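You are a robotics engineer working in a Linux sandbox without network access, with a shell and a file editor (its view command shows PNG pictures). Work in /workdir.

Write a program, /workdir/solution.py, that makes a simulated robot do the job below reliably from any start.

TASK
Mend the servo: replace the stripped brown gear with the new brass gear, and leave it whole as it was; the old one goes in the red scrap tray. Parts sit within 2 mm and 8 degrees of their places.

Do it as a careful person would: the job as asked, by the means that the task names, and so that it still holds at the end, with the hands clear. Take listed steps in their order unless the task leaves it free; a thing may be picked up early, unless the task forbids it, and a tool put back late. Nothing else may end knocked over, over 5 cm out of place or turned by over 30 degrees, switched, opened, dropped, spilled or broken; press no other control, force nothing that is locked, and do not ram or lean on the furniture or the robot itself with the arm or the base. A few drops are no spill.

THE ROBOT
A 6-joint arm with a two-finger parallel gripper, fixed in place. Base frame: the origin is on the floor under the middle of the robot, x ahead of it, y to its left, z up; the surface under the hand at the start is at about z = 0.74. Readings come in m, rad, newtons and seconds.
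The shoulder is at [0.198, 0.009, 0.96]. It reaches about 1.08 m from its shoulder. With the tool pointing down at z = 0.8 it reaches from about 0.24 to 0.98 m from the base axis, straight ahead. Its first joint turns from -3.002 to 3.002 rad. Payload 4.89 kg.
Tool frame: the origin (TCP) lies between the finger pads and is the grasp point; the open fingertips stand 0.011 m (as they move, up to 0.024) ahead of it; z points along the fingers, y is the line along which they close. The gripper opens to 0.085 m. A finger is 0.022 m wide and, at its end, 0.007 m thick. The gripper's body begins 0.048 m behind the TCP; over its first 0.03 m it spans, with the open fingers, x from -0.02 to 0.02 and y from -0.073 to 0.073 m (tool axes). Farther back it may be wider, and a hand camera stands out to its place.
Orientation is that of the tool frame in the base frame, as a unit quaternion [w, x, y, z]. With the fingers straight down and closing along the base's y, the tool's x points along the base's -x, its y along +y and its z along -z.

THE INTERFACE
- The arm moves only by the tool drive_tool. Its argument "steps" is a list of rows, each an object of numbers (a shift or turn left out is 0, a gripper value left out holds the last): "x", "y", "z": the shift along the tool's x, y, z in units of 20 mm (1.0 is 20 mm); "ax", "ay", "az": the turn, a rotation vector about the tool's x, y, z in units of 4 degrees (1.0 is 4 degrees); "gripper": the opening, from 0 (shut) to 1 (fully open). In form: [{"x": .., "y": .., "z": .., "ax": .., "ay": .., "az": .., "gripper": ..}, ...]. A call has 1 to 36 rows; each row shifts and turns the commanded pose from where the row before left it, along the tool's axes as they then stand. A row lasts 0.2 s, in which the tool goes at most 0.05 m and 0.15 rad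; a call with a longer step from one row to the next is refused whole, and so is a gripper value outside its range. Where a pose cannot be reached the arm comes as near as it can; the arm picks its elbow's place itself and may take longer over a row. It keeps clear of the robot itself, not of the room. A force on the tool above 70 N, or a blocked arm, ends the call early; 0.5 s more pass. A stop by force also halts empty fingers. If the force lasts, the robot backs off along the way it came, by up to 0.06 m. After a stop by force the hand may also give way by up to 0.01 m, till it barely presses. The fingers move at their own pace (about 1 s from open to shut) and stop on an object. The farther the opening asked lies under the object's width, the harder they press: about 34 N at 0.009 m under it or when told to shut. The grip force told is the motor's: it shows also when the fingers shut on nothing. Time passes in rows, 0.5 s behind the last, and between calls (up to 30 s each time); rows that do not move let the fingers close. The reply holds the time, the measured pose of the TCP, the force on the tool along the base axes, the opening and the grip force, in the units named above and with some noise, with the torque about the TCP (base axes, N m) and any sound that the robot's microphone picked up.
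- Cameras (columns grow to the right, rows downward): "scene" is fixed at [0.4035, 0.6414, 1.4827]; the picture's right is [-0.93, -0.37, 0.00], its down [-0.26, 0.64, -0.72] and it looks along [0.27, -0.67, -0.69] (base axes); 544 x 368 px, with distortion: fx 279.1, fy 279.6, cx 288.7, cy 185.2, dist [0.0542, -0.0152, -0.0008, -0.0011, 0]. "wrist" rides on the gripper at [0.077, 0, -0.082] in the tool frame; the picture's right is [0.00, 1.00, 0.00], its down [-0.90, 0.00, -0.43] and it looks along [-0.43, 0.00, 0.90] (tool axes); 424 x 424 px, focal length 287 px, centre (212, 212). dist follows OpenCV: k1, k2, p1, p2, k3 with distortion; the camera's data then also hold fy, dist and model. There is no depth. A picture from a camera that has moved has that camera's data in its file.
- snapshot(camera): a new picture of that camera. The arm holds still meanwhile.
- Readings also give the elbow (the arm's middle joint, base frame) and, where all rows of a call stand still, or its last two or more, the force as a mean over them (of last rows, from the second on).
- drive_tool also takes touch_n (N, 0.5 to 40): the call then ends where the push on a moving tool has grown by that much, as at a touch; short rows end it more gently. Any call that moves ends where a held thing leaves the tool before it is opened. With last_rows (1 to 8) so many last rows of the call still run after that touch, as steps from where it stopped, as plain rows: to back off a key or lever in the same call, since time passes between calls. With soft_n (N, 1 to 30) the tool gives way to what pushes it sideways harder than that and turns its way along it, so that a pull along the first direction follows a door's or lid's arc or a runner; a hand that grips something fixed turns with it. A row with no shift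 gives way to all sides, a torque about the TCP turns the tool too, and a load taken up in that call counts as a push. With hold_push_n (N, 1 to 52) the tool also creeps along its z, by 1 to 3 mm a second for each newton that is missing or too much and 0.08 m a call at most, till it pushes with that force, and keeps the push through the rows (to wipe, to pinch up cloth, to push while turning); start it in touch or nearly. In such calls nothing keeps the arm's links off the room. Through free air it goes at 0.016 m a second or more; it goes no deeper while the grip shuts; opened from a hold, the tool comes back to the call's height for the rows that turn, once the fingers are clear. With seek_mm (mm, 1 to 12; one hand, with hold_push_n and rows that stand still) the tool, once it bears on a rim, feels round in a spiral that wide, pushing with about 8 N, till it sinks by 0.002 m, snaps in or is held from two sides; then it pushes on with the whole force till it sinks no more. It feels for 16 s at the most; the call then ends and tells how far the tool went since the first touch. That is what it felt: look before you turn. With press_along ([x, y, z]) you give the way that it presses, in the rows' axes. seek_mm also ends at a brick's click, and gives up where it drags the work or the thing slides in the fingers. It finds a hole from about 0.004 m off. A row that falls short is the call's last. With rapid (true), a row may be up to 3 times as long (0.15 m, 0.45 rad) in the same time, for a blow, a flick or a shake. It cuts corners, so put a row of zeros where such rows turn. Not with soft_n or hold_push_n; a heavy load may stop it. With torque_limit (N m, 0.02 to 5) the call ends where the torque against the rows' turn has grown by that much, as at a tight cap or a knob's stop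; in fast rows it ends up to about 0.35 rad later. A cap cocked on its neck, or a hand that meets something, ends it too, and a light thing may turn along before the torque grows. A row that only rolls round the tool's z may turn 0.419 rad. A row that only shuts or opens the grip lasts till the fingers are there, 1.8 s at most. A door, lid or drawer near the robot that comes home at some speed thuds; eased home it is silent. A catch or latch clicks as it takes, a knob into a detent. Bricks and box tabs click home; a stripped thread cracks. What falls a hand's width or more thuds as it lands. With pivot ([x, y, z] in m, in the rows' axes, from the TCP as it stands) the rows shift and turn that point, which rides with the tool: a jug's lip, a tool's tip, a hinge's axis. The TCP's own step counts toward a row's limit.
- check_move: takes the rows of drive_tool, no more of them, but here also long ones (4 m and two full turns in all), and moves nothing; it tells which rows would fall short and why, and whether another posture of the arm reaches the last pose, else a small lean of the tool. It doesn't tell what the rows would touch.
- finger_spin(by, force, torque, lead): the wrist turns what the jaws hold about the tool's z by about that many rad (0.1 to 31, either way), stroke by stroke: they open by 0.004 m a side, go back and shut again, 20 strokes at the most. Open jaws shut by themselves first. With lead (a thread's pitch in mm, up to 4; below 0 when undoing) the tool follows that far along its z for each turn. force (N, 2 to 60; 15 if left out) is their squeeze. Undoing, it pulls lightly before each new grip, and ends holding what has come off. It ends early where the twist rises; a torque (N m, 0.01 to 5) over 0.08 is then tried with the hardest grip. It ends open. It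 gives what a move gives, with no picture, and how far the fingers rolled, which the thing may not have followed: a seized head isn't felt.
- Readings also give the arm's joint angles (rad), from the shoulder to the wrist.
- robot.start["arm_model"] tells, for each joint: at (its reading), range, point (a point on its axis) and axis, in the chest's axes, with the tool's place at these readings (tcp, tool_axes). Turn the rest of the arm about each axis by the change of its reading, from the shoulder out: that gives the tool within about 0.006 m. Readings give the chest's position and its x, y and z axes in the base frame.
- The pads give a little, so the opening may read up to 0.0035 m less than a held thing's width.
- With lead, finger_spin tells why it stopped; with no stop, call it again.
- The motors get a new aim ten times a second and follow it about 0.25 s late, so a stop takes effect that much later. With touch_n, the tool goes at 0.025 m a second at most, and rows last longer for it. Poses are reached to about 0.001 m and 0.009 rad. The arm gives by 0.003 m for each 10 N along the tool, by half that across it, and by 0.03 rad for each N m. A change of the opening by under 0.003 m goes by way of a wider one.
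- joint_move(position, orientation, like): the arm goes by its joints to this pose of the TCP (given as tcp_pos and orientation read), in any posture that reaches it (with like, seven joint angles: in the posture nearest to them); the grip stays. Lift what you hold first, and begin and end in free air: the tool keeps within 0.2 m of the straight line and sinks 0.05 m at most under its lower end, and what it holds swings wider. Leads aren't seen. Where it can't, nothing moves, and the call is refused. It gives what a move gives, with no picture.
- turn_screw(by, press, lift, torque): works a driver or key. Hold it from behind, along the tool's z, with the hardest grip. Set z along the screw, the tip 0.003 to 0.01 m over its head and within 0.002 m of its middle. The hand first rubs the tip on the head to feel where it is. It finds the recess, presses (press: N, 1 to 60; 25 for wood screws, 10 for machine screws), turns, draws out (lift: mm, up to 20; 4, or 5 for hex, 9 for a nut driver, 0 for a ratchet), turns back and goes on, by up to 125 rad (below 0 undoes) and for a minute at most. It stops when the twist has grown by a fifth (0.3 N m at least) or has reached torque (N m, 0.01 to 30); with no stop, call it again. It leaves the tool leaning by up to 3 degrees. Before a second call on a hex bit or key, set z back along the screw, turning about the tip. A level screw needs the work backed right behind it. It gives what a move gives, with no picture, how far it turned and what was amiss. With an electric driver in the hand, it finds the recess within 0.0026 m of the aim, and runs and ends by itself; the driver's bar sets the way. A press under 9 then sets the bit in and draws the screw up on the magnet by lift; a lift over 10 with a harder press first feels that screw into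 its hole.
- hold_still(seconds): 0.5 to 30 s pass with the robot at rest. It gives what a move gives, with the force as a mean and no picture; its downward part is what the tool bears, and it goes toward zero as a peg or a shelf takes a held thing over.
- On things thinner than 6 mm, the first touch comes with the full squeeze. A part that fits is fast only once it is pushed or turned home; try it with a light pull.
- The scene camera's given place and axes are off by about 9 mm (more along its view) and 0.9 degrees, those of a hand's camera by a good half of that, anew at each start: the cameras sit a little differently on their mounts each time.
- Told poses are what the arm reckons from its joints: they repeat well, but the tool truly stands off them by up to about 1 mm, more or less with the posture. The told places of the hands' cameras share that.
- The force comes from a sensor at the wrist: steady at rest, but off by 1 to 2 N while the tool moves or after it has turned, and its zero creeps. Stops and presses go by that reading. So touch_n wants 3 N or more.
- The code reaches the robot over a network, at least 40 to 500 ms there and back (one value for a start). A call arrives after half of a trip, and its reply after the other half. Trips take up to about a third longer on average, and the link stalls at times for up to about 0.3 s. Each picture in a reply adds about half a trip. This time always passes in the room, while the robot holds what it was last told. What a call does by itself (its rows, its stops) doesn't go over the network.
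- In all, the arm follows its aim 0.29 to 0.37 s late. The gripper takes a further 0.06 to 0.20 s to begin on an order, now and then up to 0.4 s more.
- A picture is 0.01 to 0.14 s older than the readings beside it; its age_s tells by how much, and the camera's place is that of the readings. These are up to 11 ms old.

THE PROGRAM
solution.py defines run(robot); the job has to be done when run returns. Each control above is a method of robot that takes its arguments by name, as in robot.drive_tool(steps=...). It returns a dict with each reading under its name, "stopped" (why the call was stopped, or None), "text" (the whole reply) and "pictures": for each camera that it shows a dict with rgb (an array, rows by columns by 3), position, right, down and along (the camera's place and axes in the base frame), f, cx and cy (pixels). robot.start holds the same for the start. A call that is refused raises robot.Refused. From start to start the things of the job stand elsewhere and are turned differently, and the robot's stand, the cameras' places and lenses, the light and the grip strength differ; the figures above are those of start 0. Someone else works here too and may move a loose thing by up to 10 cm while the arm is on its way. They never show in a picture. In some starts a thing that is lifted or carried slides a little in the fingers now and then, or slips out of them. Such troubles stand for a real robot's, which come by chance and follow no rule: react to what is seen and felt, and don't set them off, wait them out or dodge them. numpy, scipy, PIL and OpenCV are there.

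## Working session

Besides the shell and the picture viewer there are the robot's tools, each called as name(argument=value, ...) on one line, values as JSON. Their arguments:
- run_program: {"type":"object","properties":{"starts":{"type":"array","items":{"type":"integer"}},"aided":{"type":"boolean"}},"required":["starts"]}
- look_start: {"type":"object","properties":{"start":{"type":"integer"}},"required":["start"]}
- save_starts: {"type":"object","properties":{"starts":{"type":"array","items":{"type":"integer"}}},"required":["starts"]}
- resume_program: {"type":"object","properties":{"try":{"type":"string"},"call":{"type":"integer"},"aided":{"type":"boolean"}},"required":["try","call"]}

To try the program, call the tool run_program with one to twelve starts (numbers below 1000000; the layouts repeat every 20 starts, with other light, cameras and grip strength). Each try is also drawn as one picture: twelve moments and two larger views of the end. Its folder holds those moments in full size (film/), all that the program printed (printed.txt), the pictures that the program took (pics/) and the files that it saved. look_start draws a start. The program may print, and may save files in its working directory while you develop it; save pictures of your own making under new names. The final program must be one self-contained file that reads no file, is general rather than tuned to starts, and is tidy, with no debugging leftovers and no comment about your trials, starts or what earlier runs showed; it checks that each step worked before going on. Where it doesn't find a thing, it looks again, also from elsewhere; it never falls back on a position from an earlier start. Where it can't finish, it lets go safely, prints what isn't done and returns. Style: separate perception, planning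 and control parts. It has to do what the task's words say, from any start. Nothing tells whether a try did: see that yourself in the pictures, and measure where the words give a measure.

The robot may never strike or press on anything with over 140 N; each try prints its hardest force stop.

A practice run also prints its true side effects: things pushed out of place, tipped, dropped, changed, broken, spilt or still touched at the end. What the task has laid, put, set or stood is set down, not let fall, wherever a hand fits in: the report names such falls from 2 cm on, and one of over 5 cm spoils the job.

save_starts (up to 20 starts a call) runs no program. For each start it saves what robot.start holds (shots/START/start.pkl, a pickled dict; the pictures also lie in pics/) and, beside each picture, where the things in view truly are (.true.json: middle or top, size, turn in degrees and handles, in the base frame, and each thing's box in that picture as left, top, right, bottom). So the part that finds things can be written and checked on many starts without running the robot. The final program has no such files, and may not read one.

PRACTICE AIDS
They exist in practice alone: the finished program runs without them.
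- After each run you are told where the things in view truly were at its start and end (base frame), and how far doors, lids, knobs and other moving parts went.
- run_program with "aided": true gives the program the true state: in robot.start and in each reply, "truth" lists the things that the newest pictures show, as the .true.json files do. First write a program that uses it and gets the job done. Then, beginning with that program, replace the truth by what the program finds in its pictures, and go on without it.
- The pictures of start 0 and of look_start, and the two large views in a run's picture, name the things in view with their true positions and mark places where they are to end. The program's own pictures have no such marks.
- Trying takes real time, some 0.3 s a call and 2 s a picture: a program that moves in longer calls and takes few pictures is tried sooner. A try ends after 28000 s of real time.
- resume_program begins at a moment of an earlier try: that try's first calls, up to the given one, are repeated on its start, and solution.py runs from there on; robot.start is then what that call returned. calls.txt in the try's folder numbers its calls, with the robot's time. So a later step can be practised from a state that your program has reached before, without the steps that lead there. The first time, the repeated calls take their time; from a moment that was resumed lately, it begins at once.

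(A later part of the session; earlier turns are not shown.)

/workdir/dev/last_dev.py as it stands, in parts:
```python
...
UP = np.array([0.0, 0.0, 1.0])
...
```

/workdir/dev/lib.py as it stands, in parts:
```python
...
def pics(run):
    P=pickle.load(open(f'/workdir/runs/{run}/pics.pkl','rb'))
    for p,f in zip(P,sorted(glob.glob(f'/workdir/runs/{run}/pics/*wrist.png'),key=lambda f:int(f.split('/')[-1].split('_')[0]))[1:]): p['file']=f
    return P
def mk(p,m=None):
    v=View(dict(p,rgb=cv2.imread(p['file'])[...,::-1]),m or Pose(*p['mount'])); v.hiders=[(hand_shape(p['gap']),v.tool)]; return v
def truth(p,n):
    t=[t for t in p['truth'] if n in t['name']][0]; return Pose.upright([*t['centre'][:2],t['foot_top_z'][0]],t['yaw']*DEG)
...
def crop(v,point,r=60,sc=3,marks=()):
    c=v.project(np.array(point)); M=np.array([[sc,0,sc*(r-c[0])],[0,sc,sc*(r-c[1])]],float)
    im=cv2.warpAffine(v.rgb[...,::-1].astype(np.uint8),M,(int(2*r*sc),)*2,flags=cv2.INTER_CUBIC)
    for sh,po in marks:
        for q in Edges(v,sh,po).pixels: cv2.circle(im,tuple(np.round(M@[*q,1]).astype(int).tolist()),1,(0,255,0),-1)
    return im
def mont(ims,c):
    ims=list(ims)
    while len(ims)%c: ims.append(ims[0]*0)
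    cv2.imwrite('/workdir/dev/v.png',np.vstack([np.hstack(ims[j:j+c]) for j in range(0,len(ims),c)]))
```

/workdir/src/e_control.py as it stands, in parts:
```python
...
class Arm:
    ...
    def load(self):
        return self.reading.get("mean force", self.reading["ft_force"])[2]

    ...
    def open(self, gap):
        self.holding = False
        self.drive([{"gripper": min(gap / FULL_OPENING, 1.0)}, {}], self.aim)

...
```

```bash
cd /workdir && cat src/d_planning.py src/e_control.py
```

```text
# ======================================================================================
# Planning
# ======================================================================================

CARRY_HEIGHT = 0.145        # of the TCP over the table: a held part clears the servo
OVERVIEW_HEIGHT = 0.34      # the hand clears all that stands on the table
FINGER_ROOM = 12 * MM       # how much wider than a part the fingers open
NUDGES = [np.zeros(3)] + [radius * MM * heading(angle * DEG) for radius, first in ((0.8, 0), (1.4, 45))
                          for angle in first + np.array([0, 180, 90, 270])]


class Bench:
    """What is known of the things on the table."""

    def __init__(self):
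        self.table_z = NOMINAL_TABLE_Z
        self.poses = {}     # of what stands by itself
        self.seated = {RED_WHEEL, BLACK_COVER, GREY_GEAR, BROWN_GEAR}

    def seat(self, part):
        return self.poses[SERVO] @ Pose(np.array(part.seat) * MM)

    def pose(self, thing):
        return self.seat(thing) if thing in self.seated else self.poses[thing]

    def solids(self, but=()):
        known = [*self.poses, *self.seated] if SERVO in self.poses else []
        return [(OPEN_SERVO if thing is SERVO else thing.shape, self.pose(thing))
                for thing in known if thing not in but]


def homeward(place):
    """The yaw at a place that points to the robot."""
    return np.arctan2(-place[1], -place[0])


def like_turned(pose, shape, yaw):
    """Of the poses in which a shape looks the same, the one whose yaw is nearest to the given one."""
    turn = wrap(yaw - pose.yaw)
    return pose.turned((turn - (wrap(turn, shape.period) if shape.period else 0)) * UP)


def within_reach(place):
    return 0.33 < np.hypot(place[0], place[1]) < 0.93


def lookouts(centre):
    """Places to look from for a thing that should be near centre."""
    frame = Pose.upright(centre, homeward(centre))
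    places = [frame.outer([near, side, 0]) for near, side in
              [(0, 0), (0, 0.2), (0, -0.2), (0.15, 0), (-0.1, 0.1), (-0.1, -0.1), (0.12, 0.35), (0.12, -0.35)]]
    return [place for place in places if within_reach(place)]


def sweep(start):
    """Places to look from on an arc about the robot, beginning at the hand."""
    return [-0.6 * heading(homeward(start) + turn * DEG) for turn in (0, -30, 30, -60, 60)]


def calibration_poses(wheel, table_z):
    """Tool poses that show the servo from several sides and in several parts of the picture."""
    stations = [(70, 0, 0, 130), (35, -40, 40, 130), (0, 0, 0, 210), (0, -50, 0, 130),
                (-35, -40, -40, 130), (-70, 0, 0, 130)]
    return [Pose.downward([*wheel[:2], table_z], homeward(wheel) + turn * DEG) @ Pose(np.array([x, y, -z]) * MM)
            for turn, x, y, z in stations]


def grasp_pose(part, pose):
    """The tool pose that grips a part standing at pose."""
    tips = Pose.upright(pose.p, pose.yaw).outer(np.array(part.tips) * MM)
    return Pose.downward(tips + fingertip_reach(part.width) * UP, pose.yaw + np.pi + part.grip_turn)


def clearance(part, pose, solids):
    """How far the open hand stays from solids when it is about to grip a part at pose."""
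    hand = Shape(hand_shape(part.width + FINGER_ROOM).solids + [CAMERA_BODY])
    tool = grasp_pose(part, pose)
    return min(hand.distance(tool.inner(at.outer(shape.body()))).min() for shape, at in solids)


def grasp_turns(part, pose, solids):
    """The turns of the hand about a part that give as good a grip, the clearest and smallest first."""
    step = part.shape.period or 45 * DEG
    turns = [k * step for k in (0, 1, -1, 2, -2) if abs(k * step) < 91 * DEG]
    return sorted(turns, key=lambda turn: -min(clearance(part, pose.turned(turn * UP), solids), 10 * MM))


def parking_pose(part, bench, places, room):
    """Where to lay a part: on bare table on the robot's side of the servo, as near as the hand allows."""
    servo = bench.poses[SERVO]
    away = level_distance(places, servo.p)
    fit = (room > max(part.shape.radius + 20 * MM, 45 * MM)) & (away > 0.1)
    fit &= (places - servo.p) @ heading(homeward(servo.p)) > 0.4 * away
    for pose in bench.poses.values():
        fit &= level_distance(places, pose.p) > 75 * MM
    for place in places[fit][np.argsort(away[fit])]:
        pose = Pose.upright(place, servo.yaw)
        if within_reach(place) and clearance(part, pose, bench.solids()) > 20 * MM:
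            return pose
    return None


# ======================================================================================
# Control
# ======================================================================================

ROW_SHIFT, ROW_TURN, MOST_ROWS = 20 * MM, 4 * DEG, 36


class Unfinished(Exception):
    """A step cannot be done."""


class Slipped(Exception):
    """The held part has left the fingers."""


def path_rows(start, goal, step):
    """Rows along the straight line from start to goal, turning the way that the wrist can."""
    def swing(pose):
        return wrap(pose.yaw - homeward(pose.p))

    turn = (swing(goal) - swing(start) + wrap(homeward(goal.p) - homeward(start.p))) * UP
    lean = rotation_vector(goal.R @ start.turned(turn).R.T)
    shift = goal.p - start.p
    count = int(max(np.linalg.norm(shift) / step, np.linalg.norm(turn + lean) / 0.12)) + 1
    poses = [start.turned(t * turn).turned(t * lean).shifted(t * shift) for t in np.linspace(0, 1, count + 1)]
    changes = [a.inverse() @ b for a, b in zip(poses, poses[1:])]
    return [dict(zip(("x", "y", "z", "ax", "ay", "az"),
                     np.r_[change.p / ROW_SHIFT, rotation_vector(change.R) / ROW_TURN].tolist()))
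            for change in changes]


class Arm:
    """Moves the tool. Rows shift the commanded pose, so that pose is kept track of as `aim`."""

    def __init__(self, robot):
        self.robot, self.reading = robot, robot.start
        self.aim = self.pose
        self.holding, self.snapped = False, False

    @property
    def pose(self):
        w, x, y, z = self.reading["orientation"]
        return Pose(self.reading["tcp_pos"], Rotation.from_quat([x, y, z, w]).as_matrix())

    @property
    def gap(self):
        return self.reading["finger_gap"]

    @property
    def load(self):
        return self.reading.get("mean force", self.reading["ft_force"])[2]

    def drive(self, rows, goal, **options):
        """Run rows that lead to goal; returns whether they ran to their end."""
        for first in range(0, len(rows), MOST_ROWS):
            self.reading = self.robot.drive_tool(steps=rows[first:first + MOST_ROWS], **options)
            self.snapped |= "snap" in str(self.reading.get("heard"))
            slipped = self.holding and self.gap < 2 * MM
            if slipped or self.reading["stopped"]:
                break
        self.aim = goal.at_height(self.pose.p[2]) if self.reading["stopped"] else goal
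        off = self.aim.inverse() @ self.pose
        if np.linalg.norm(off.p) > 6 * MM or np.linalg.norm(rotation_vector(off.R)) > 2 * DEG:
            self.aim = self.pose
        if slipped:
            self.holding = False
            raise Slipped
        return self.aim is goal

    def move(self, *way, step=35 * MM, rest=2, **options):
        rows = [row for start, goal in zip((self.aim, *way), way) for row in path_rows(start, goal, step)]
        return self.drive(rows + [{}] * rest, way[-1], **options)

    def rise(self, by, step=15 * MM, rest=0):
        return self.move(self.aim.shifted(by * UP), step=step, rest=rest)

    def travel(self, goal, over):
        """Go to goal, crossing no lower than the height over."""
        height = max(over, goal.p[2], self.aim.p[2])
        above = goal.at_height(height)
        if self.aim.p[2] < height - 3 * MM:
            self.rise(height - self.aim.p[2], 25 * MM)
        if not self.move(above, above, goal):
            raise Unfinished("the arm was stopped on its way")

    def trim(self, tolerance):
        """The tool stops up to a millimetre off its aim, differently each time: come in anew till it is near."""
        goal = self.aim
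        for attempt in range(10):
            error = self.pose.p - goal.p
            if np.hypot(*error[:2]) < tolerance * (1 + 0.15 * attempt) and abs(error[2]) < 0.7 * MM:
                return
            self.aim = goal.shifted(0.35 * error)
            self.move(goal.shifted(5 * MM * UP).turned(2 * DEG * UP), goal)

    def lower(self, z):
        """Come straight down to the height z; returns False if something is in the way."""
        return self.move(self.aim.at_height(z), step=4 * MM, touch_n=4)

    def press(self, lowest, force):
        """Go down till something bears the force, ease off and return that height; None if nothing does."""
        free = self.load
        for _ in range(30):
            if self.load - free < 1 and self.aim.p[2] > lowest + MM:
                self.move(self.aim.at_height(lowest), step=0.8 * MM, rest=0, touch_n=3)
            self.rise(-MM, rest=2)
            height = self.pose.p[2]
            if self.load - free > force:
                self.move(self.aim.at_height(height), rest=0)
                return height
            if height < lowest:
                break
        return None

    def open(self, gap):
        self.holding = False
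        self.drive([{"gripper": min(gap / FULL_OPENING, 1.0)}, {}], self.aim)

    def grip(self, width):
        """Shut the fingers; returns whether they hold something of that width."""
        self.drive([{"gripper": 0.0}, {}, {}], self.aim)
        self.holding = abs(self.gap - width) < 2.5 * MM
        return self.holding
```

```bash
cd /workdir && cat src/f_job.py; cat dev/wrap.py; cat dev/lib.py
```

```text
# ======================================================================================
# The job
# ======================================================================================

TRIES = 6


class Scout:
    """Carries the hand camera about and keeps the bench's poses up to date."""

    def __init__(self, robot, arm, bench):
        self.robot, self.arm, self.bench = robot, arm, bench
        self.mount = Pose()

    def look(self, hiders=()):
        view = View(self.robot.snapshot(camera="wrist")["pictures"]["wrist"], self.mount, hiders)
        view.hiders.append((hand_shape(self.arm.gap), view.tool))
        return view

    def look_from(self, tool, hiders=()):
        self.arm.travel(tool, self.bench.table_z + CARRY_HEIGHT)
        return self.look(hiders)

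    def overlook(self, place, hiders=(), aside=0.0):
        height = self.bench.table_z + OVERVIEW_HEIGHT
        self.arm.travel(Pose.downward([*place[:2], height], homeward(place)) @ Pose([0, aside, 0]), height)
        return self.look(hiders)

    def find(self, thing, places):
        """Look for a thing from above each place in turn.

        What seems to be it has to show at the same spot from two sides, which a print on the leaflet does not.
        """
        shape, hiders = thing.shape, [] if thing is SERVO else self.bench.solids(but=[thing])
        for place in places:
            for pose in sightings(self.overlook(place, hiders), thing, self.bench.table_z):
                if not within_reach(pose.p):
                    continue
                (left, left_score), (right, right_score) = (
                    recognise(self.overlook(pose.p, hiders, aside), shape, pose, 0.4 * shape.radius)
                    for aside in (-0.07, 0.07))
                if min(left_score, right_score) > GOOD_FIT and level_distance(left.p, right.p) < 3 * MM + 0.07 * shape.radius:
                    return Pose((left.p + right.p) / 2, left.R)
        raise Unfinished(f"the {thing.name} was not found")

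    def find_loose(self, thing):
        centre = self.bench.poses.get(thing, self.bench.poses[SERVO]).p
        pose = self.find(thing, lookouts(centre))
        self.bench.poses[thing] = like_turned(pose, thing.shape, homeward(pose.p) + np.pi)

    def hints(self):
        """Places where the scene camera shows something like the servo or the scrap tray."""
        start = self.robot.start
        joints = [(Shape([Box(*[(-75, 75)] * 3)]), Pose(np.add(point, start["chest position"])))
                  for point in start["arm_model"]["point"][:-1]]
        view = View(start["pictures"]["scene"], hiders=joints)
        return [place for thing in (SERVO, TRAY)
                for place in list(filter(within_reach, patches(view, thing, self.bench.table_z, 8)))[:1]]

    def find_servo(self):
        """Find the closed servo, and use it to learn how the hand camera sits and how high the table is."""
        places = self.hints() + sweep(self.arm.pose.p)
        for _ in range(TRIES):
            servo = self.find(SERVO, places)
            places.insert(0, servo.p)
            view = self.look_from(Pose.downward(servo.p + 0.2 * UP, homeward(servo.p)))
            servo, _ = recognise(view, CLOSED_SERVO, servo, 12 * MM)
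            wheel, score = recognise(view, WHEEL, servo @ Pose(RED_WHEEL.seat[2] * MM * UP), 28 * MM, np.pi)
            if score < 0.5:
                continue
            if servo.inner(wheel.p)[0] > 0:
                servo = servo.turned(np.pi * UP)
            views = []
            for tool in calibration_poses(wheel.p, self.bench.table_z):
                self.arm.move(tool)
                views.append(self.look())
            mount, (servo, wheel), scores = calibrate(views, [(CLOSED_SERVO, servo), (WHEEL, wheel)])
            if scores[:, 0].min() > GOOD_FIT and np.median(scores[:, 1]) > GOOD_FIT:
                self.mount, self.bench.poses[SERVO] = mount, servo
                if self.feel_height():
                    return
        raise Unfinished("the servo could not be measured")

    def feel_height(self):
        """Touch the wheel's top; pictures alone cannot tell a higher table from a lower camera."""
        bench, wheel = self.bench, self.bench.seat(RED_WHEEL)
        self.arm.open(0)
        touching = Pose.downward(wheel.p + (WHEEL_HEIGHT + fingertip_reach(0)) * UP, homeward(wheel.p))
        self.arm.move(touching.shifted(14 * MM * UP))
        height = self.arm.press(touching.p[2] - 10 * MM, 2)
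        self.arm.rise(20 * MM)
        if height is None:
            return False
        error = height - touching.p[2]
        bench.table_z += error
        bench.poses[SERVO] = bench.poses[SERVO].shifted(error * UP)
        self.mount = self.mount.shifted(-error * UP @ CAMERA_MOUNT.R)
        return True

    def check_servo(self, view):
        """Update the servo's pose from a close view; returns whether it still is about where it was."""
        bench, before = self.bench, self.bench.poses[SERVO]
        pose, score = recognise(view, OPEN_SERVO, before, 8 * MM, 6 * DEG)
        if score < GOOD_FIT:
            pose = like_turned(self.find(SERVO, lookouts(before.p)), CLOSED_SERVO, before.yaw)
        bench.poses[SERVO] = pose
        return score >= GOOD_FIT and level_distance(pose.p, before.p) < 3 * MM

    def parking_place(self, part):
        servo = self.bench.poses[SERVO].p
        centre = servo + 0.14 * heading(homeward(servo))
        for aside in (0, -0.12, 0.12):
            pose = parking_pose(part, self.bench, *bare_table(self.overlook(centre, aside=aside), centre))
            if pose:
                return pose
        raise Unfinished(f"there is no room to lay the {part.name}")

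    def measure(self, part, hover):
        """Look at a part from the side and then from the pose hover; returns its pose, or None."""
        bench = self.bench
        hiders = bench.solids(but=[part, SERVO] if part in bench.seated else [part])
        turn = 60 * DEG * np.sign(wrap(homeward(hover.p) - hover.yaw) or 1)
        side = self.look_from(hover.turned(turn * UP).at_height(bench.table_z + CARRY_HEIGHT), hiders)
        pose, score = recognise(side, part.shape, bench.pose(part), 25 * MM, 24 * DEG)
        if score < GOOD_FIT:
            return None
        near = self.look_from(hover.shifted(pose.p - bench.pose(part).p), hiders)
        seen, score = recognise(near, part.shape, pose, 6 * MM)
        pose = Pose(crossing([side, near], [pose, seen], part.shape), seen.R)
        pose, score = refine([side, near], part.shape, pose, (2, 2, 2), (0, 0, 3 if part.shape.period else 0))
        return pose if score > GOOD_FIT else None


class Mender:
    """Takes the steps of the job, and checks each."""

    def __init__(self, robot):
        self.arm, self.bench = Arm(robot), Bench()
        self.scout = Scout(robot, self.arm, self.bench)
        self.held = None        # the part in the hand
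        self.grip = None        # its pose in the tool frame
        self.rest = None        # where it can be set down

    def steps(self):
        return ([("find the servo, the scrap tray and the brass gear", self.survey, ())]
                + [(f"take off the {part.name}", self.take_off, (part,)) for part in (RED_WHEEL, BLACK_COVER, GREY_GEAR)]
                + [("put the brown gear in the scrap tray", self.scrap, (BROWN_GEAR,))]
                + [(f"fit the {part.name}", self.fit, (part,)) for part in (BRASS_GEAR, GREY_GEAR, BLACK_COVER, RED_WHEEL)])

    def carry_to(self, tool):
        self.arm.travel(tool, self.bench.table_z + CARRY_HEIGHT)

    def survey(self):
        self.scout.find_servo()
        self.scout.find_loose(TRAY)
        self.scout.find_loose(BRASS_GEAR)
        return True

    def take_off(self, part):
        if part in self.bench.seated:
            self.rest = self.scout.parking_place(part)
            if not self.pick(part):
                return False
            self.set_down(self.rest)
        return True

    def scrap(self, part):
        bench = self.bench
        if not self.pick(part):
            return False
        for _ in range(TRIES):
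            before = bench.poses[TRAY]
            self.rest = Pose.upright(before.p + TRAY_FLOOR * UP, homeward(before.p) + np.pi)
            view = self.look_past_part(self.rest, 25 * MM, bench.solids(but=[TRAY]))
            bench.poses[TRAY], score = recognise(view, SCRAP_TRAY, before, 15 * MM, 6 * DEG)
            if score < GOOD_FIT:
                self.scout.find_loose(TRAY)
            elif level_distance(before.p, bench.poses[TRAY].p) < 5 * MM:
                break
        self.set_down(self.rest)
        pose = self.scout.measure(part, self.arm.pose)
        return pose is not None and (np.abs(bench.poses[TRAY].inner(pose.p)) < (0.045, 0.035, 0.012)).all()

    def fit(self, part):
        if not self.pick(part):
            return False
        for nudge in NUDGES:
            if not self.sight_seat(part):
                break
            if self.insert(part, nudge):
                self.let_go()
                self.bench.seated.add(part)
                return self.sits_right(part)
        self.set_down(self.rest)
        return False

    def reach_for(self, part):
        """Bring the open hand over a part that is seen to lie still there; returns the part's pose."""
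        bench = self.bench
        for _ in range(TRIES):
            hover = grasp_pose(part, bench.pose(part)).shifted(35 * MM * UP)
            if part in bench.seated:
                if self.scout.check_servo(self.scout.look_from(hover, bench.solids(but=[SERVO]))):
                    return bench.seat(part)
            elif pose := self.scout.measure(part, hover):
                bench.poses[part] = self.rest = pose
                return pose
            else:
                self.scout.find_loose(part)
        raise Unfinished(f"the {part.name} could not be measured")

    def pick(self, part):
        arm, bench = self.arm, self.bench
        arm.open(part.width + FINGER_ROOM)
        pose = self.reach_for(part)
        tool = grasp_pose(part, pose)
        arm.move(tool.shifted(35 * MM * UP))
        arm.trim(0.35 * MM)
        if not (arm.lower(tool.p[2]) and arm.grip(part.width)):
            arm.open(part.width + FINGER_ROOM)
            arm.rise(35 * MM)
            return False
        grip = tool.inverse() @ pose
        self.held, self.grip = part, grip.shifted((arm.pose.inner(pose.p) - grip.p) * [1, 0, 1])
        bench.seated.discard(part)
        bench.poses.pop(part, None)
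        arm.rise(part.entry + 3 * MM, 3 * MM)
        return True

    def let_go(self):
        self.arm.open(self.held.width + FINGER_ROOM)
        self.held = None
        self.arm.rise(35 * MM, 10 * MM, rest=1)

    def set_down(self, pose):
        tool = grasp_pose(self.held, pose)
        self.carry_to(tool.shifted(30 * MM * UP))
        self.arm.lower(tool.p[2] + 8 * MM)
        self.arm.press(tool.p[2] - 8 * MM, 2)
        self.bench.poses[self.held] = pose
        self.let_go()

    def look_past_part(self, pose, back, hiders):
        """Look at the place where the held part is to go, with the hand drawn back from it."""
        tool = grasp_pose(self.held, pose).at_height(self.bench.table_z + CARRY_HEIGHT) @ Pose([-back, 0, -10 * MM])
        view = self.scout.look_from(tool, hiders)
        view.hiders.append((self.held.shape, view.tool @ self.grip))
        return view

    def sight_seat(self, part):
        """Measure the servo and the part in the fingers; returns False if the part has slid in them."""
        for _ in range(TRIES):
            view = self.look_past_part(self.bench.seat(part), 25 * MM + part.shape.radius, self.bench.solids(but=[SERVO]))
            if self.scout.check_servo(view):
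                break
        view.hiders = [(hand_shape(self.arm.gap), view.tool)]
        expected = view.tool @ self.grip
        pose, score = recognise(view, part.shape, expected, 5 * MM, 24 * DEG if part is RED_WHEEL else 0)
        if score < GOOD_FIT or level_distance(pose.p, expected.p) > 0.9 * MM:
            return False
        self.grip = view.tool.inverse() @ pose
        return True

    def insert(self, part, nudge):
        """Lower the held part on its seat; returns whether it went home."""
        arm, seat = self.arm, self.bench.seat(part)
        tool = seat.shifted(seat.R @ nudge) @ self.grip.inverse()
        self.carry_to(tool.shifted((part.clear + 8 * MM) * UP))
        arm.snapped = False
        arm.trim(0.25 * MM)
        arm.lower(tool.p[2] + part.entry + 3 * MM)
        height = arm.press(tool.p[2] - 3 * MM, 5.5 if part.snaps else 3.5)
        if height is not None and (arm.snapped or height < tool.p[2] + (1.2 if part.snaps else 4.5) * MM):
            return True
        arm.rise(part.entry + 3 * MM, 3 * MM)
        return False

    def sits_right(self, part):
        pose = self.scout.measure(part, self.arm.pose)
        return True

    def take(self, step, *parts):
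        """Try a step until it has worked."""
        for _ in range(TRIES):
            try:
                if step(*parts):
                    return
            except Slipped:
                below = self.arm.pose @ self.grip
                self.bench.poses[self.held] = Pose.upright([*below.p[:2], self.bench.table_z], below.yaw)
                self.held = None
                self.arm.rise(35 * MM)
        raise Unfinished("it failed at each try")

    def leave(self):
        """Set down what is still held, and take the hand clear."""
        if self.held:
            try:
                self.set_down(self.rest)
            except Slipped:
                pass
        self.arm.rise(self.bench.table_z + OVERVIEW_HEIGHT - self.arm.pose.p[2], 25 * MM)


def run(robot):
    mender = Mender(robot)
    steps = mender.steps()
    try:
        while steps:
            _, step, parts = steps[0]
            mender.take(step, *parts)
            steps.pop(0)
        print("The servo is mended and the brown gear is in the scrap tray.")
    except (Unfinished, robot.Refused) as reason:
        print(f"Stopped: {reason}. Not done: {'; '.join(name for name, _, _ in steps)}.")
    mender.leave()


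# ---- development logging (not part of the final program) ----
import pickle as _pk, sys as _sys, traceback as _tb, time as _time
_L=[]; _notes=[]; _T={}
def _f(v,k=1000,n=1): return '['+' '.join(f'{x*k:.{n}f}' for x in np.ravel(v))+']'
def _s(v):
    if isinstance(v,Pose): return f'{_f(v.p,n=2)}@{v.yaw/DEG:.1f}/{min(v.tilt,np.pi-v.tilt)/DEG:.1f}'
    if isinstance(v,Thing): return v.name
    if isinstance(v,Shape): return ([k for k,x in globals().items() if x is v]+['shape'])[0]
    if isinstance(v,View): return f'view{getattr(v,"n","")}'
    if isinstance(v,(list,tuple)): return '('+', '.join(map(_s,v[:6]))+')'
    if isinstance(v,np.ndarray): return _f(v,1,3) if v.size<13 else 'array'
    if isinstance(v,float): return f'{v:.4f}'
    return str(v) if isinstance(v,(int,str,type(None),np.bool_)) else getattr(v,'__name__','.')
_depth=[0]
def _trace(owner,name,enter=False):
    g=globals() if owner is None else None
    fn=g.get(name) if g else getattr(owner,name,None)
    if fn is None: return
    def w(*a,**k):
        head=f"{name}({', '.join(_s(x) for x in a[0 if g else 1:])})"
        if enter: _L.append('  '*_depth[0]+'> '+head)
        _depth[0]+=1
        try: r=fn(*a,**k)
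        except Exception as e:
            _L.append('  '*_depth[0]+f'! {head} {e!r}')
            if name in _STEPS: _notes.append(f'{head} {e!r}')
            raise
        finally: _depth[0]-=1
        _L.append('  '*_depth[0]+f'= {head} -> {_s(r)}')
        if name in _WATCH and (r is None or r is False or r is np.False_): _notes.append(f"{name}({_s(a[1]) if len(a)>1 and isinstance(a[1],Thing) else ''})")
        return r
    if g: g[name]=w
    else: setattr(owner,name,w)
_STEPS=('survey','take_off','scrap','fit','inspect')
_WATCH=('pick','insert','sight_seat','measure','check_servo','sits_right','scrap','feel_height','lower','press','inspect')
for _n in('recognise','calibrate','parking_pose','sightings','resting_pose'): _trace(None,_n)
for _n in('press','lower','grip'): _trace(Arm,_n)
_trim=Arm.trim
def _trim2(self,*a):
    n=len(_L); e=self.pose.p-self.aim.p; _trim(self,*a); _L.append('  '*_depth[0]+f'= trim {_f(e)} -> {_f(self.pose.p-self.aim.p)} in {len(_L)-n}')
Arm.trim=_trim2
for _c in(Scout,Mender):
    for _n in list(vars(_c)):
        if _n[0]!='_' and _n not in('look','look_from','overlook','steps','carry_to','take','look_past_part') and callable(vars(_c)[_n]): _trace(_c,_n,True)
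_refine=refine
def refine(views,*a,**k):
    r=_refine(views,*a,**k)
    if len(views)>1: _L.append('  '*_depth[0]+f'= refine {_s(views)} {_s(a[0])} {_s(a[1])} -> {_s(r)}')
    return r
_look=Scout.look; _pics=[]
def _look2(self,*a,**k):
    v=_look(self,*a,**k); v.n=len(_pics)
    who=[f.name for f in _tb.extract_stack() if f.name not in('w','_look2','look_from','<genexpr>','<listcomp>')][-1]
    p=dict(self.robot.pic); p.update(gap=self.arm.gap,mount=(self.mount.p,self.mount.R),tag=who,truth=list(_T.values()),table_z=self.bench.table_z); _pics.append(p)
    return v
Scout.look=_look2
class _Robot:
    def __init__(s,r): s.r=r; s.Refused=r.Refused; s.start={k:v for k,v in r.start.items() if k!='truth'}; s.see(r.start); s.gap=1
    def see(s,o):
        out=''
        for t in o.pop('truth',None) or []:
            if 'centre' not in t: continue
            b=_T.get(t['name']); _T[t['name']]=t
            if b and (np.abs(np.subtract(b['centre'],t['centre'])).max()>0.0015 or abs(b.get('tilt',0)-t.get('tilt',0))>1): out+=f" |{t['name'].split()[1]} {_f(t['centre'],n=0)}@{t.get('yaw')}/{t.get('tilt')}"
        return out
    def snapshot(s,**k):
        o=s.r.snapshot(**k); s.pic=o['pictures'][k['camera']]; _L.append('  '*_depth[0]+f'pic {len(_pics)}'+s.see(o)); return o
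    def __getattr__(s,name):
        def call(**k):
            o=getattr(s.r,name)(**k)
            if 'tcp_pos' not in o: _L.append(f'{name} {o.get("text")}'); return o
            R=Rotation.from_quat(np.roll(o['orientation'],-1)).as_matrix()
            st=(o['stopped'] or '').replace('the force on the tool changed by as much as was asked','TOUCH').split('; the commanded')[0]
            if st and 'TOUCH' not in st: _notes.append(st[:80])
            F=o.get('mean force',o['ft_force'])
            if np.linalg.norm(F)>14: _notes.append(f"F{_f(F,1,0)}@{o['clock']}")
            _L.append('  '*_depth[0]+f"{o['clock']} n{len(k.get('steps',[]))}{'t' if 'touch_n' in k else ''} {_f(o['tcp_pos'])}@{Pose(R=R).yaw/DEG:.1f}/{180-Pose(R=R).tilt/DEG:.1f} F{_f(F,1)} g{o['finger_gap']*1000:.1f} {st} {o.get('heard') or ''}"+s.see(o))
            return o
        return call
_run=run
def run(robot):
    t=_time.process_time()
    try: _run(_Robot(robot))
    except Exception: _L.append(_tb.format_exc()); _notes.append(_tb.format_exc()[-500:])
    open('log.txt','w').write('\n'.join(_L)+'\n'); _pk.dump([{k:v for k,v in p.items() if k!='rgb'} for p in _pics],open('pics.pkl','wb'))
    print(f'{len(_pics)} pics cpu {_time.process_time()-t:.0f};','; '.join(_notes)[:700])
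import glob,pickle,time,re,sys,json
exec(''.join(open(f).read() for f in sorted(glob.glob('/workdir/src/[a-f]_*.py'))))
np.set_printoptions(precision=2,suppress=True,linewidth=170)
def pics(run):
    P=pickle.load(open(f'/workdir/runs/{run}/pics.pkl','rb'))
    for p,f in zip(P,sorted(glob.glob(f'/workdir/runs/{run}/pics/*wrist.png'),key=lambda f:int(f.split('/')[-1].split('_')[0]))[1:]): p['file']=f
    return P
def mk(p,m=None):
    v=View(dict(p,rgb=cv2.imread(p['file'])[...,::-1]),m or Pose(*p['mount'])); v.hiders=[(hand_shape(p['gap']),v.tool)]; return v
def truth(p,n):
    t=[t for t in p['truth'] if n in t['name']][0]; return Pose.upright([*t['centre'][:2],t['foot_top_z'][0]],t['yaw']*DEG)
def poses(line):
    return [Pose.upright(np.array(m[:3],float)*MM,float(m[3])*DEG) for m in re.findall(r'\[(\S+) (\S+) (\S+)\]@(\S+?)/',line)]
def crop(v,point,r=60,sc=3,marks=()):
    c=v.project(np.array(point)); M=np.array([[sc,0,sc*(r-c[0])],[0,sc,sc*(r-c[1])]],float)
    im=cv2.warpAffine(v.rgb[...,::-1].astype(np.uint8),M,(int(2*r*sc),)*2,flags=cv2.INTER_CUBIC)
    for sh,po in marks:
        for q in Edges(v,sh,po).pixels: cv2.circle(im,tuple(np.round(M@[*q,1]).astype(int).tolist()),1,(0,255,0),-1)
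    return im
def mont(ims,c):
    ims=list(ims)
    while len(ims)%c: ims.append(ims[0]*0)
    cv2.imwrite('/workdir/dev/v.png',np.vstack([np.hstack(ims[j:j+c]) for j in range(0,len(ims),c)]))
```

```bash
cd /workdir && ls runs | tail -30; nproc; cat runs/018_*start10*/log.txt 2>/dev/null | head -5; ls runs/018_* -d; cat dev/stats.py
```

```text
007_start16
008_start0
008_start1
008_start2
008_start3
008_start4
008_start5
009_start16
010_start0
011_start0
012_start0
013_start0
014_start1
014_start4
014_start5
015_start5
016_start5
017_start5
018_start10
018_start11
018_start12
018_start13
018_start14
018_start15
018_start2
018_start3
018_start6
018_start7
018_start8
018_start9
2
> survey()
  > find_servo()
    > hints()
    = hints() -> ([0.395 0.536 0.740], [0.163 0.583 0.740])
    > find(servo, ([0.395 0.536 0.740], [0.163 0.583 0.740], [0.252 0.544 -0.000], [0.491 0.345 -0.000], [-0.054 0.598 -0.000], [0.598 0.054 -0.000]))
runs/018_start10
runs/018_start11
runs/018_start12
runs/018_start13
runs/018_start14
runs/018_start15
runs/018_start2
runs/018_start3
runs/018_start6
runs/018_start7
runs/018_start8
runs/018_start9
exec(open('/workdir/dev/lib.py').read())
from collections import defaultdict as dd
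S=dd(list)
for f in sorted(g for a in sys.argv[1:] for g in glob.glob(f'/workdir/runs/{a}*/log.txt')):
    L=open(f).read().split('\n'); run=f.split('/')[-2]; stack=[]
    for i,l in enumerate(L):
        t=l.strip()
        if t.startswith('> '): stack.append(t[2:].split('(')[0]); 
        if t[:2] in('= ','! ') and stack and t[2:].startswith(stack[-1]+'('): stack.pop()
        m=re.match(r'> (fit|take_off|scrap)\((.*)\)',t)
        if m: step,part=m.groups()
        if re.match(r'[\d.]+ n',t): tool=poses(t)[0]; F=np.array(re.search(r'F\[(.*?)\]',t)[1].split(),float); gap=float(re.search(r' g([\d.-]+)',t)[1])
        sc=re.search(r', ([\d.]+)\)$',t); sc=sc and float(sc[1]); top=stack[-1] if stack else ''
        if t.startswith('= recognise') and top=='sight_seat':
            a,b=poses(t); S['inhand '+part].append([*((b.p-a.p)@Pose.downward([0,0,0],tool.yaw).R)[:2]/MM,wrap(b.yaw-a.yaw)/DEG,sc,gap]); ih=S['inhand '+part][-1]
        if t.startswith('= recognise') and top=='check_servo':
            a,b=poses(t); servo=b; S[f'servo {step} {part}'].append([*a.inner(b.p)[:2]/MM,wrap(b.yaw-a.yaw)/DEG,sc])
        if t.startswith('= trim'): aim=tool.shifted(-np.array(re.findall(r'\[(.*?)\]',t)[1].split(),float)*MM); S['trim'].append([int(t.split()[-1])])
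        if t.startswith('= grip'): S[f'gripforce {step} {part}'].append([*(F@Pose.downward([0,0,0],tool.yaw).R),gap])
        if t.startswith('= press') and top=='insert' and 'None' not in t:
            z=[float(x) for x in re.findall(r'[\d.]+',t)]; S['deflect '+part].append([*((tool.p-aim.p)@Pose.downward([0,0,0],tool.yaw).R)[:2]/MM,(z[2]-z[0])/MM-3]); S['pairs '+part].append([ih[0],S['deflect '+part][-1][0]])
        if t.startswith('= refine') and 'measure' in stack:
            b=poses(t)[-1]
            if 'sits_right' in stack: S['sits '+part].append([*servo.inner(b.p)/MM,sc])
            else: S['loose '+part].append([((b.p[2]-servo.p[2])/MM+2)%4-2,sc])
for k,v in sorted(S.items()):
    v=np.array(v)
    if k.startswith('pairs'): print(k,' '.join(f'{a:.1f}/{b:.1f}' for a,b in sorted(v.tolist()))); continue
    med=np.median(v,0); print(f'{k:30s} n{len(v)} med',med,'mad',1.48*np.median(abs(v-med),0),'min',v.min(0),'max',v.max(0))
```

```bash
cd /workdir && ls runs/018_start10; grep -n -A75 "> fit(output gear" runs/018_start10/log.txt | cut -c1-210
```

```text
calls.txt
film
film.png
log.txt
pics
pics.pkl
printed.txt
solution.py
319:> fit(output gear)
320-  > pick(output gear)
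321-    304.6 n2 [373.6 563.7 866.0]@138.8/0.2 F[0.1 0.1 0.7] g22.1  
322-    > reach_for(output gear)
323-      > measure(output gear, [264.69 518.58 811.69]@138.8/0.0)
324-        305.6 n1 [373.4 563.8 885.5]@138.8/0.2 F[-0.1 0.3 0.4] g22.1  
325-        309.1 n13 [265.0 518.3 885.3]@-161.1/0.2 F[-0.1 -0.4 -0.6] g22.1  
326-        pic 31
327-        = recognise(view31, OUTPUT_GEAR, [264.69 518.58 740.20]@-41.2/0.0, 0.0250, 0.4189) -> ([264.27 518.24 740.20]@-41.2/0.0, 0.8849)
328-        313.3 n15 [264.5 517.9 811.8]@138.8/0.1 F[0.3 -0.0 0.1] g22.1  
329-        pic 32
330-        = recognise(view32, OUTPUT_GEAR, [264.27 518.24 740.20]@-41.2/0.0, 0.0060) -> ([264.12 518.42 740.20]@-41.2/0.0, 0.9641)
331-        = refine (view31, view32) OUTPUT_GEAR [264.35 518.29 739.75]@-41.2/0.0 -> ([264.34 518.29 739.73]@-41.2/0.0, 0.8892)
332-      = measure(output gear, [264.69 518.58 811.69]@138.8/0.0) -> [264.34 518.29 739.73]@-41.2/0.0
333-    = reach_for(output gear) -> [264.34 518.29 739.73]@-41.2/0.0
334-    315.1 n3 [264.2 518.1 810.7]@138.8/0.1 F[-0.0 -0.0 0.3] g22.1  
335-    = trim [-0.1 -0.2 -0.5] -> [-0.1 -0.2 -0.5] in 0
336-      318.1 n11t [264.4 518.5 776.3]@138.8/0.1 F[-0.1 -0.1 0.1] g22.1  
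337-    = lower(0.7762) -> True
338-      320.2 n3 [264.5 518.5 776.4]@138.8/0.1 F[-0.1 -0.1 0.1] g9.7  
339-    = grip(0.0096) -> True
340-    322.0 n5 [264.5 518.3 789.4]@138.8/0.1 F[0.2 -0.2 -0.3] g9.7   |output [264 518 765]@-52.0/0 |bearing [264 518 762]@-48.0/0
341-  = pick(output gear) -> True
342-  > sight_seat(output gear)
343-    323.9 n5 [264.2 517.7 894.7]@138.8/0.1 F[-0.1 0.4 -0.6] g9.7   |output [264 518 870]@-52.0/0 |bearing [264 518 867]@-48.0/0
344-    326.3 n8 [387.9 551.2 894.6]@138.8/0.1 F[0.4 0.0 -0.6] g9.7   |output [388 551 870]@-52.0/0 |bearing [388 551 867]@-48.0/0
345-    pic 33
346-    > check_servo(view33)
347-      = recognise(view33, OPEN_SERVO, [371.75 565.68 740.20]@-41.3/0.0, 0.0080, 0.1047) -> ([371.70 565.45 740.20]@-41.3/0.0, 0.9737)
348-    = check_servo(view33) -> True
349-    = recognise(view33, OUTPUT_GEAR, [388.16 550.95 857.84]@-41.2/0.1, 0.0050, 0) -> ([387.95 551.03 857.84]@-41.2/0.1, 0.9634)
350-  = sight_seat(output gear) -> True
351-  > insert(output gear, [0.000 0.000 0.000])
352-    328.8 n6 [359.8 575.7 863.4]@138.8/0.1 F[0.3 0.4 -0.5] g9.7   |output [360 576 839]@-52.0/0 |bearing [360 576 835]@-48.0/0
353-    = trim [-0.0 -0.2 0.5] -> [-0.0 -0.2 0.5] in 0
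354-      330.5 n4t [359.9 575.7 857.3]@138.8/0.1 F[-0.1 -0.3 -0.3] g9.7   |output [360 576 833]@-52.0/0 |bearing [360 576 829]@-48.0/0
355-    = lower(0.8579) -> True
356-      335.4 n22t [360.2 575.9 843.9]@138.8/0.1 F[-0.3 0.2 -0.2] g9.7 stopped in row 21: TOUCH  |output [360 576 819]@-52.0/0 |bearing [360 576 816]@-48.0/0
357-      336.8 n3 [360.2 575.9 843.9]@138.8/0.1 F[-0.3 -0.5 2.0] g9.7  
358-      338.2 n3 [360.2 575.9 843.9]@138.8/0.1 F[-0.6 -0.7 4.2] g9.7  
359-      339.3 n1 [360.2 575.9 843.9]@138.8/0.1 F[0.2 0.2 0.1] g9.7  
360-    = press(0.8409, 3.5000) -> 0.8439
361-  = insert(output gear, [0.000 0.000 0.000]) -> True
362-  > let_go()
363-    340.9 n2 [360.2 576.0 843.9]@138.8/0.1 F[0.1 0.2 -0.3] g21.6  
364-    342.8 n5 [359.4 575.7 878.5]@138.8/0.1 F[-0.4 0.2 -0.8] g21.6  
365-  = let_go() -> None
366-  > sits_right(output gear)
367-    > measure(output gear, [359.40 575.70 878.50]@138.8/0.1)
368-      343.8 n1 [359.6 575.6 884.7]@138.8/0.1 F[0.3 0.1 -0.3] g21.6  
369-      347.3 n13 [359.5 575.6 884.6]@-161.1/0.2 F[-0.4 -0.4 -0.9] g21.6  
370-      pic 34
371-      = recognise(view34, OUTPUT_GEAR, [359.67 576.00 807.20]@-41.3/0.0, 0.0250, 0.4189) -> ([360.34 576.23 807.20]@-41.3/0.0, 0.9157)
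372-      351.1 n13 [360.4 575.3 878.6]@139.0/0.1 F[-0.1 0.0 -0.0] g21.6  
373-      pic 35
374-      = recognise(view35, OUTPUT_GEAR, [360.34 576.23 807.20]@-41.3/0.0, 0.0060) -> ([359.98 575.72 807.20]@-41.3/0.0, 0.9424)
375-      = refine (view34, view35) OUTPUT_GEAR [359.69 576.03 808.27]@-41.3/0.0 -> ([359.67 576.01 808.23]@-41.3/0.0, 0.9054)
376-    = measure(output gear, [359.40 575.70 878.50]@138.8/0.1) -> [359.67 576.01 808.23]@-41.3/0.0
377-  = sits_right(output gear) -> True
378-= fit(output gear) -> True
379-> fit(cover)
380-  > pick(cover)
381-    353.2 n2 [360.4 575.3 878.7]@139.0/0.1 F[-0.2 -0.2 -0.2] g46.4  
382-    > reach_for(cover)
383-      > measure(cover, [394.69 438.82 803.70]@138.7/0.0)
384-        354.2 n1 [360.4 575.3 884.8]@139.0/0.1 F[-0.5 -0.3 -0.3] g46.4  
385-        357.7 n13 [395.4 438.9 885.4]@-161.1/0.0 F[-0.5 -0.8 -1.3] g46.4  
386-        pic 36
387-        = recognise(view36, COVER, [394.69 438.82 740.20]@-41.3/0.0, 0.0250, 0.4189) -> ([394.62 438.92 740.20]@-41.2/0.0, 0.9758)
388-        362.0 n15 [395.2 438.9 803.9]@138.9/0.1 F[0.3 -0.0 -0.4] g46.4  
389-        pic 37
390-        = recognise(view37, COVER, [394.62 438.92 740.20]@-41.2/0.0, 0.0060) -> ([394.61 439.20 740.20]@-41.3/0.0, 0.8994)
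391-        = refine (view36, view37) COVER [394.82 439.00 739.66]@-41.3/0.0 -> ([394.76 439.04 739.82]@-41.3/0.0, 0.9074)
392-      = measure(cover, [394.69 438.82 803.70]@138.7/0.0) -> [394.76 439.04 739.82]@-41.3/0.0
393-    = reach_for(cover) -> [394.76 439.04 739.82]@-41.3/0.0
394-    363.9 n3 [395.2 439.0 802.8]@138.9/0.1 F[0.1 -0.1 -0.3] g46.4  
```

```bash
cd /workdir && python dev/stats.py 014 018 | cut -c1-220
```

```text
deflect brass gear             n13 med [-0.03  0.07 -0.2 ] mad [0.38 0.18 0.74] min [-0.32 -0.54 -1.  ] max [0.82 0.31 1.3 ]
deflect cover                  n14 med [-0.06 -0.21 -0.2 ] mad [0.33 0.3  0.15] min [-0.42 -0.63 -0.9 ] max [0.71 0.35 3.7 ]
deflect output gear            n13 med [-0.06 -0.12  0.4 ] mad [0.29 0.37 0.59] min [-0.41 -0.7  -0.7 ] max [0.61 0.49 1.7 ]
deflect wheel                  n12 med [ 0.1  -0.22 -0.05] mad [0.2  0.17 0.37] min [-0.54 -0.46 -0.5 ] max [0.45 0.32 0.7 ]
gripforce fit brass gear       n13 med [ 0.01 -0.03 -0.5   8.  ] mad [0.23 0.29 0.44 0.15] min [-0.44 -0.72 -1.    7.6 ] max [0.38 0.23 0.3  8.5 ]
gripforce fit cover            n16 med [-0.02  0.13 -0.25 34.  ] mad [0.39 0.46 0.59 0.  ] min [-0.91 -0.44 -1.9  33.9 ] max [ 0.88  0.73  0.9  34.1 ]
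gripforce fit output gear      n15 med [ 0.01 -0.04 -0.3   9.6 ] mad [0.55 0.39 0.3  0.  ] min [-1.07 -0.53 -2.7   9.5 ] max [0.98 0.89 0.1  9.7 ]
gripforce fit wheel            n14 med [ 0.01  0.2  -0.2  28.8 ] mad [0.13 0.23 0.3  0.  ] min [-0.53 -0.2  -0.5  28.7 ] max [ 0.5   0.51  0.6  28.9 ]
gripforce scrap brown gear     n13 med [-0.2  -0.17 -0.2   8.4 ] mad [0.43 0.41 0.15 0.  ] min [-0.6  -0.78 -0.6   8.4 ] max [0.79 0.93 0.8  8.5 ]
gripforce take_off cover       n13 med [ 0.02 -0.28 -0.1  34.  ] mad [0.49 1.39 0.44 0.  ] min [-0.93 -2.02 -0.7  33.9 ] max [ 0.48  2.15  0.4  34.1 ]
gripforce take_off output gear n13 med [ 0.06  0.13 -0.3   9.6 ] mad [0.19 0.46 0.44 0.  ] min [-0.37 -0.62 -0.9   9.5 ] max [ 0.5   0.98  0.3  10.  ]
gripforce take_off wheel       n13 med [-0.18 -0.21 -0.2  28.8 ] mad [0.42 1.04 0.44 0.  ] min [-0.54 -2.02 -0.9  28.7 ] max [ 0.4   2.08  0.5  28.9 ]
inhand brass gear              n13 med [ 0.01 -0.08  0.    0.91  8.  ] mad [0.41 0.25 0.   0.03 0.59] min [-0.48 -0.29  0.    0.78  7.6 ] max [0.85 0.23 0.   0.94 8.5 ]
inhand cover                   n17 med [-0.04 -0.01  0.    0.73 34.  ] mad [0.18 0.21 0.15 0.04 0.  ] min [-0.9  -0.24 -0.3   0.57 33.9 ] max [ 0.48  0.26  0.2   0.78 34.1 ]
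inhand output gear             n14 med [-0.03 -0.09  0.    0.96  9.6 ] mad [0.37 0.18 0.   0.02 0.  ] min [-1.03 -0.27  0.    0.94  9.5 ] max [0.61 0.2  0.   0.98 9.7 ]
inhand wheel                   n14 med [-0.18 -0.05  0.    0.98 28.8 ] mad [0.19 0.12 0.3  0.   0.  ] min [-2.69 -0.17 -0.3   0.82 28.7 ] max [ 0.22  0.23  0.4   0.99 28.9 ]
loose brass gear               n13 med [-0.15  0.9 ] mad [0.41 0.04] min [-0.87  0.83] max [1.03 0.94]
loose brown gear               n13 med [-0.47  0.95] mad [0.21 0.01] min [-0.99  0.9 ] max [1.01 0.97]
loose cover                    n17 med [-0.38  0.9 ] mad [0.4  0.02] min [-1.81  0.1 ] max [0.14 0.94]
loose output gear              n15 med [-0.15  0.79] mad [0.68 0.11] min [-1.15  0.67] max [0.78 0.9 ]
loose wheel                    n15 med [-0.5   0.92] mad [0.46 0.06] min [-1.06  0.63] max [0.3  0.98]
pairs brass gear -0.5/-0.3 -0.4/-0.3 -0.4/-0.1 -0.3/-0.1 -0.1/-0.1 -0.1/-0.0 0.0/-0.3 0.1/0.1 0.2/-0.0 0.3/0.5 0.3/0.8 0.6/0.6 0.8/0.4
pairs cover -0.4/-0.4 -0.4/-0.2 -0.3/0.1 -0.2/0.1 -0.1/-0.0 -0.1/-0.3 -0.0/0.7 -0.0/-0.3 -0.0/0.5 0.0/-0.1 0.1/0.2 0.1/-0.3 0.3/-0.3 0.5/0.5
pairs output gear -0.6/-0.3 -0.4/-0.1 -0.4/-0.4 -0.2/0.1 -0.2/-0.1 -0.0/-0.2 -0.0/0.1 0.0/0.6 0.0/-0.1 0.2/-0.3 0.2/0.3 0.3/0.4 0.6/0.6
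pairs wheel -0.6/0.1 -0.4/-0.4 -0.2/-0.5 -0.2/-0.1 -0.2/0.2 -0.2/0.1 -0.2/0.2 -0.1/0.0 -0.1/0.1 -0.0/0.4 0.1/0.2 0.2/0.4
servo fit brass gear           n13 med [ 0.08 -0.05  0.    0.98] mad [0.16 0.14 0.   0.01] min [-0.22 -0.33 -0.1   0.94] max [0.46 0.19 0.1  0.99]
servo fit cover                n17 med [-0.14 -0.01  0.    0.97] mad [0.12 0.07 0.   0.01] min [-0.48 -0.48 -0.1   0.95] max [0.28 0.23 0.1  0.99]
servo fit output gear          n14 med [0.03 0.03 0.   0.99] mad [0.11 0.05 0.   0.  ] min [-0.12 -0.26 -0.1   0.97] max [0.38 0.24 0.   0.99]
servo fit wheel                n14 med [0.   0.03 0.   0.99] mad [0.23 0.09 0.15 0.  ] min [-0.24 -0.16 -0.1   0.98] max [0.38 0.43 0.1  1.  ]
servo scrap brown gear         n13 med [0.03 0.09 0.   0.98] mad [0.21 0.1  0.   0.01] min [-0.47 -0.2  -0.1   0.97] max [0.49 0.23 0.1  0.99]
servo take_off cover           n13 med [ 0.19 -0.15  0.    0.98] mad [0.07 0.21 0.   0.01] min [-0.06 -0.38 -0.1   0.96] max [0.32 0.4  0.1  0.99]
servo take_off output gear     n13 med [-0.05  0.02  0.    0.98] mad [0.16 0.12 0.   0.  ] min [-0.27 -0.3  -0.1   0.96] max [0.35 0.29 0.2  0.99]
servo take_off wheel           n13 med [-0.21  0.13  0.    0.98] mad [0.18 0.17 0.   0.01] min [-0.4  -0.31 -0.1   0.97] max [0.26 0.39 0.1  0.99]
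sits brass gear                n13 med [ 0.94  0.13 62.18  0.7 ] mad [0.53 0.29 1.21 0.07] min [-0.14 -0.53 61.33  0.48] max [ 1.52  0.59 63.81  0.76]
sits cover                     n13 med [-0.05 -0.07 53.99  0.86] mad [0.24 0.07 0.19 0.05] min [-0.59 -0.27 53.56  0.78] max [ 0.13  0.49 54.59  0.92]
sits output gear               n13 med [-16.01  -0.08  67.41   0.88] mad [0.24 0.14 0.22 0.03] min [-16.41  -0.24  67.19   0.73] max [-15.59   0.32  68.03   0.91]
sits wheel                     n12 med [-16.14  -0.08  83.92   0.97] mad [0.15 0.17 0.24 0.01] min [-16.46  -0.36  83.29   0.93] max [-15.69   0.35  84.15   0.98]
trim                           n162 med [2.] mad [1.48] min [0] max [6]
```

```bash
cd /workdir && grep -n "|output" runs/018_start10/log.txt | head -12 | cut -c1-200; for s in 3 6 7 8 10 11 12 13 14; do echo start $s; for n in output bearing; do grep -o "|$n \[[^]]*\]@[^ ]*" runs/018_start$s/log.txt | sed 's/.*@//' | uniq | tr '\n' ' '; echo; done; done
```

```text
190:    181.5 n5 [359.1 576.3 857.2]@138.9/0.2 F[-0.4 0.0 -0.9] g9.7   |output [359 576 833]@-41.0/0 |bearing [359 576 830]@-41.0/0
193:    182.7 n2 [359.2 576.4 885.1]@138.9/0.2 F[-0.3 -0.1 -0.5] g9.7   |output [359 576 861]@-47.0/0 |bearing [359 576 857]@-45.0/0
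194:    185.6 n10 [264.4 518.5 806.4]@138.9/0.1 F[-0.1 0.5 -0.3] g9.7   |output [265 518 782]@-52.0/0 |bearing [265 518 778]@-48.0/0
195:      188.0 n8t [264.2 518.3 784.5]@138.9/0.1 F[0.2 0.0 -0.4] g9.7   |output [264 518 760]@-52.0/0 |bearing [264 518 756]@-48.0/0
197:      191.1 n21t [264.4 518.8 776.4]@138.9/0.1 F[0.4 0.7 -0.1] g9.7 stopped in row 12: TOUCH  |output [264 518 752]@-52.0/0 |bearing [264 518 749]@-48.0/0
340:    322.0 n5 [264.5 518.3 789.4]@138.8/0.1 F[0.2 -0.2 -0.3] g9.7   |output [264 518 765]@-52.0/0 |bearing [264 518 762]@-48.0/0
343:    323.9 n5 [264.2 517.7 894.7]@138.8/0.1 F[-0.1 0.4 -0.6] g9.7   |output [264 518 870]@-52.0/0 |bearing [264 518 867]@-48.0/0
344:    326.3 n8 [387.9 551.2 894.6]@138.8/0.1 F[0.4 0.0 -0.6] g9.7   |output [388 551 870]@-52.0/0 |bearing [388 551 867]@-48.0/0
352:    328.8 n6 [359.8 575.7 863.4]@138.8/0.1 F[0.3 0.4 -0.5] g9.7   |output [360 576 839]@-52.0/0 |bearing [360 576 835]@-48.0/0
354:      330.5 n4t [359.9 575.7 857.3]@138.8/0.1 F[-0.1 -0.3 -0.3] g9.7   |output [360 576 833]@-52.0/0 |bearing [360 576 829]@-48.0/0
356:      335.4 n22t [360.2 575.9 843.9]@138.8/0.1 F[-0.3 0.2 -0.2] g9.7 stopped in row 21: TOUCH  |output [360 576 819]@-52.0/0 |bearing [360 576 816]@-48.0/0
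424:      397.5 n3 [372.1 565.5 826.4]@138.5/0.3 F[-0.4 -0.7 6.2] g34.0   |output [360 577 820]@-52.0/4 |bearing [360 577 816]@-48.0/4
start 3
-44.0/1 -44.0/0 
-44.0/1 -44.0/0 
start 6
7.0/0 7.0/1 7.0/0 
7.0/0 7.0/1 7.0/0 
start 7
-25.0/3 -25.0/2 -25.0/0 -26.0/0 
-25.0/3 -25.0/2 -25.0/0 -26.0/0 
start 8
-8.0/0 
-8.0/0 
start 10
-41.0/0 -47.0/0 -52.0/0 -52.0/4 -52.0/1 
-41.0/0 -45.0/0 -48.0/0 -48.0/4 -48.0/1 
start 11
-48.0/1 -48.0/0 -47.0/0 
-48.0/1 -48.0/0 -47.0/0 
start 12
-108.0/0 -108.0/1 -108.0/0 
-108.0/0 -108.0/1 -108.0/0 
start 13
-115.0/1 -115.0/0 
-115.0/1 -115.0/0 
start 14
-75.0/0 
-75.0/0 
```

```bash
cd /workdir && ls shots | head -30; python - <<'E'
import json,glob
f=sorted(glob.glob('shots/0/**/*.true.json',recursive=True)); print(f)
d=json.load(open(f[0])); 
for t in (d if isinstance(d,list) else d.get('things',d)): print(json.dumps(t)[:420])
E
```

```text
0
1
10
11
12
13
14
15
16
17
18
19
2
3
4
5
6
7
8
9
['shots/0/pics/000_scene.true.json', 'shots/0/pics/000_wrist.true.json']
{"name": "servo in its vice", "centre": [0.589, -0.279, 0.779], "size": [0.12, 0.084, 0.078], "yaw": -44.0, "tilt": 0, "foot_top_z": [0.74, 0.818], "box": [321, 153, 353, 177]}
{"name": "new brass gear", "centre": [0.622, -0.472, 0.75], "size": [0.023, 0.022, 0.012], "yaw": 102.0, "tilt": 0, "foot_top_z": [0.744, 0.756]}
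{"name": "black gear cover", "centre": [0.589, -0.279, 0.808], "size": [0.068, 0.034, 0.028], "yaw": -44.0, "tilt": 0, "foot_top_z": [0.794, 0.822], "box": [330, 146, 347, 162]}
{"name": "red servo wheel", "centre": [0.578, -0.268, 0.829], "size": [0.03, 0.03, 0.01], "yaw": -44.0, "tilt": 0, "foot_top_z": [0.824, 0.834], "box": [337, 148, 344, 154]}
{"name": "scrap tray", "top": [0.631, -0.096, 0.744], "size": [0.114, 0.094], "yaw": -72.0}
```

```bash
cd /workdir && cat > /tmp/a.py <<'E'
exec(open('/workdir/dev/lib.py').read())
P=pics('018_start10'); ims=[]
for i,n,h in [(31,'output',.01),(32,'output',.01),(35,'output',.01),(27,'brass',.005),(30,'brass',.005),(29,'brass',.005)]:
    v=mk(P[i]); ims.append(crop(v,truth(P[i],n).p+h*UP,55,4))
mont(ims,3)
E
python /tmp/a.py
```

```text
(no output)
```

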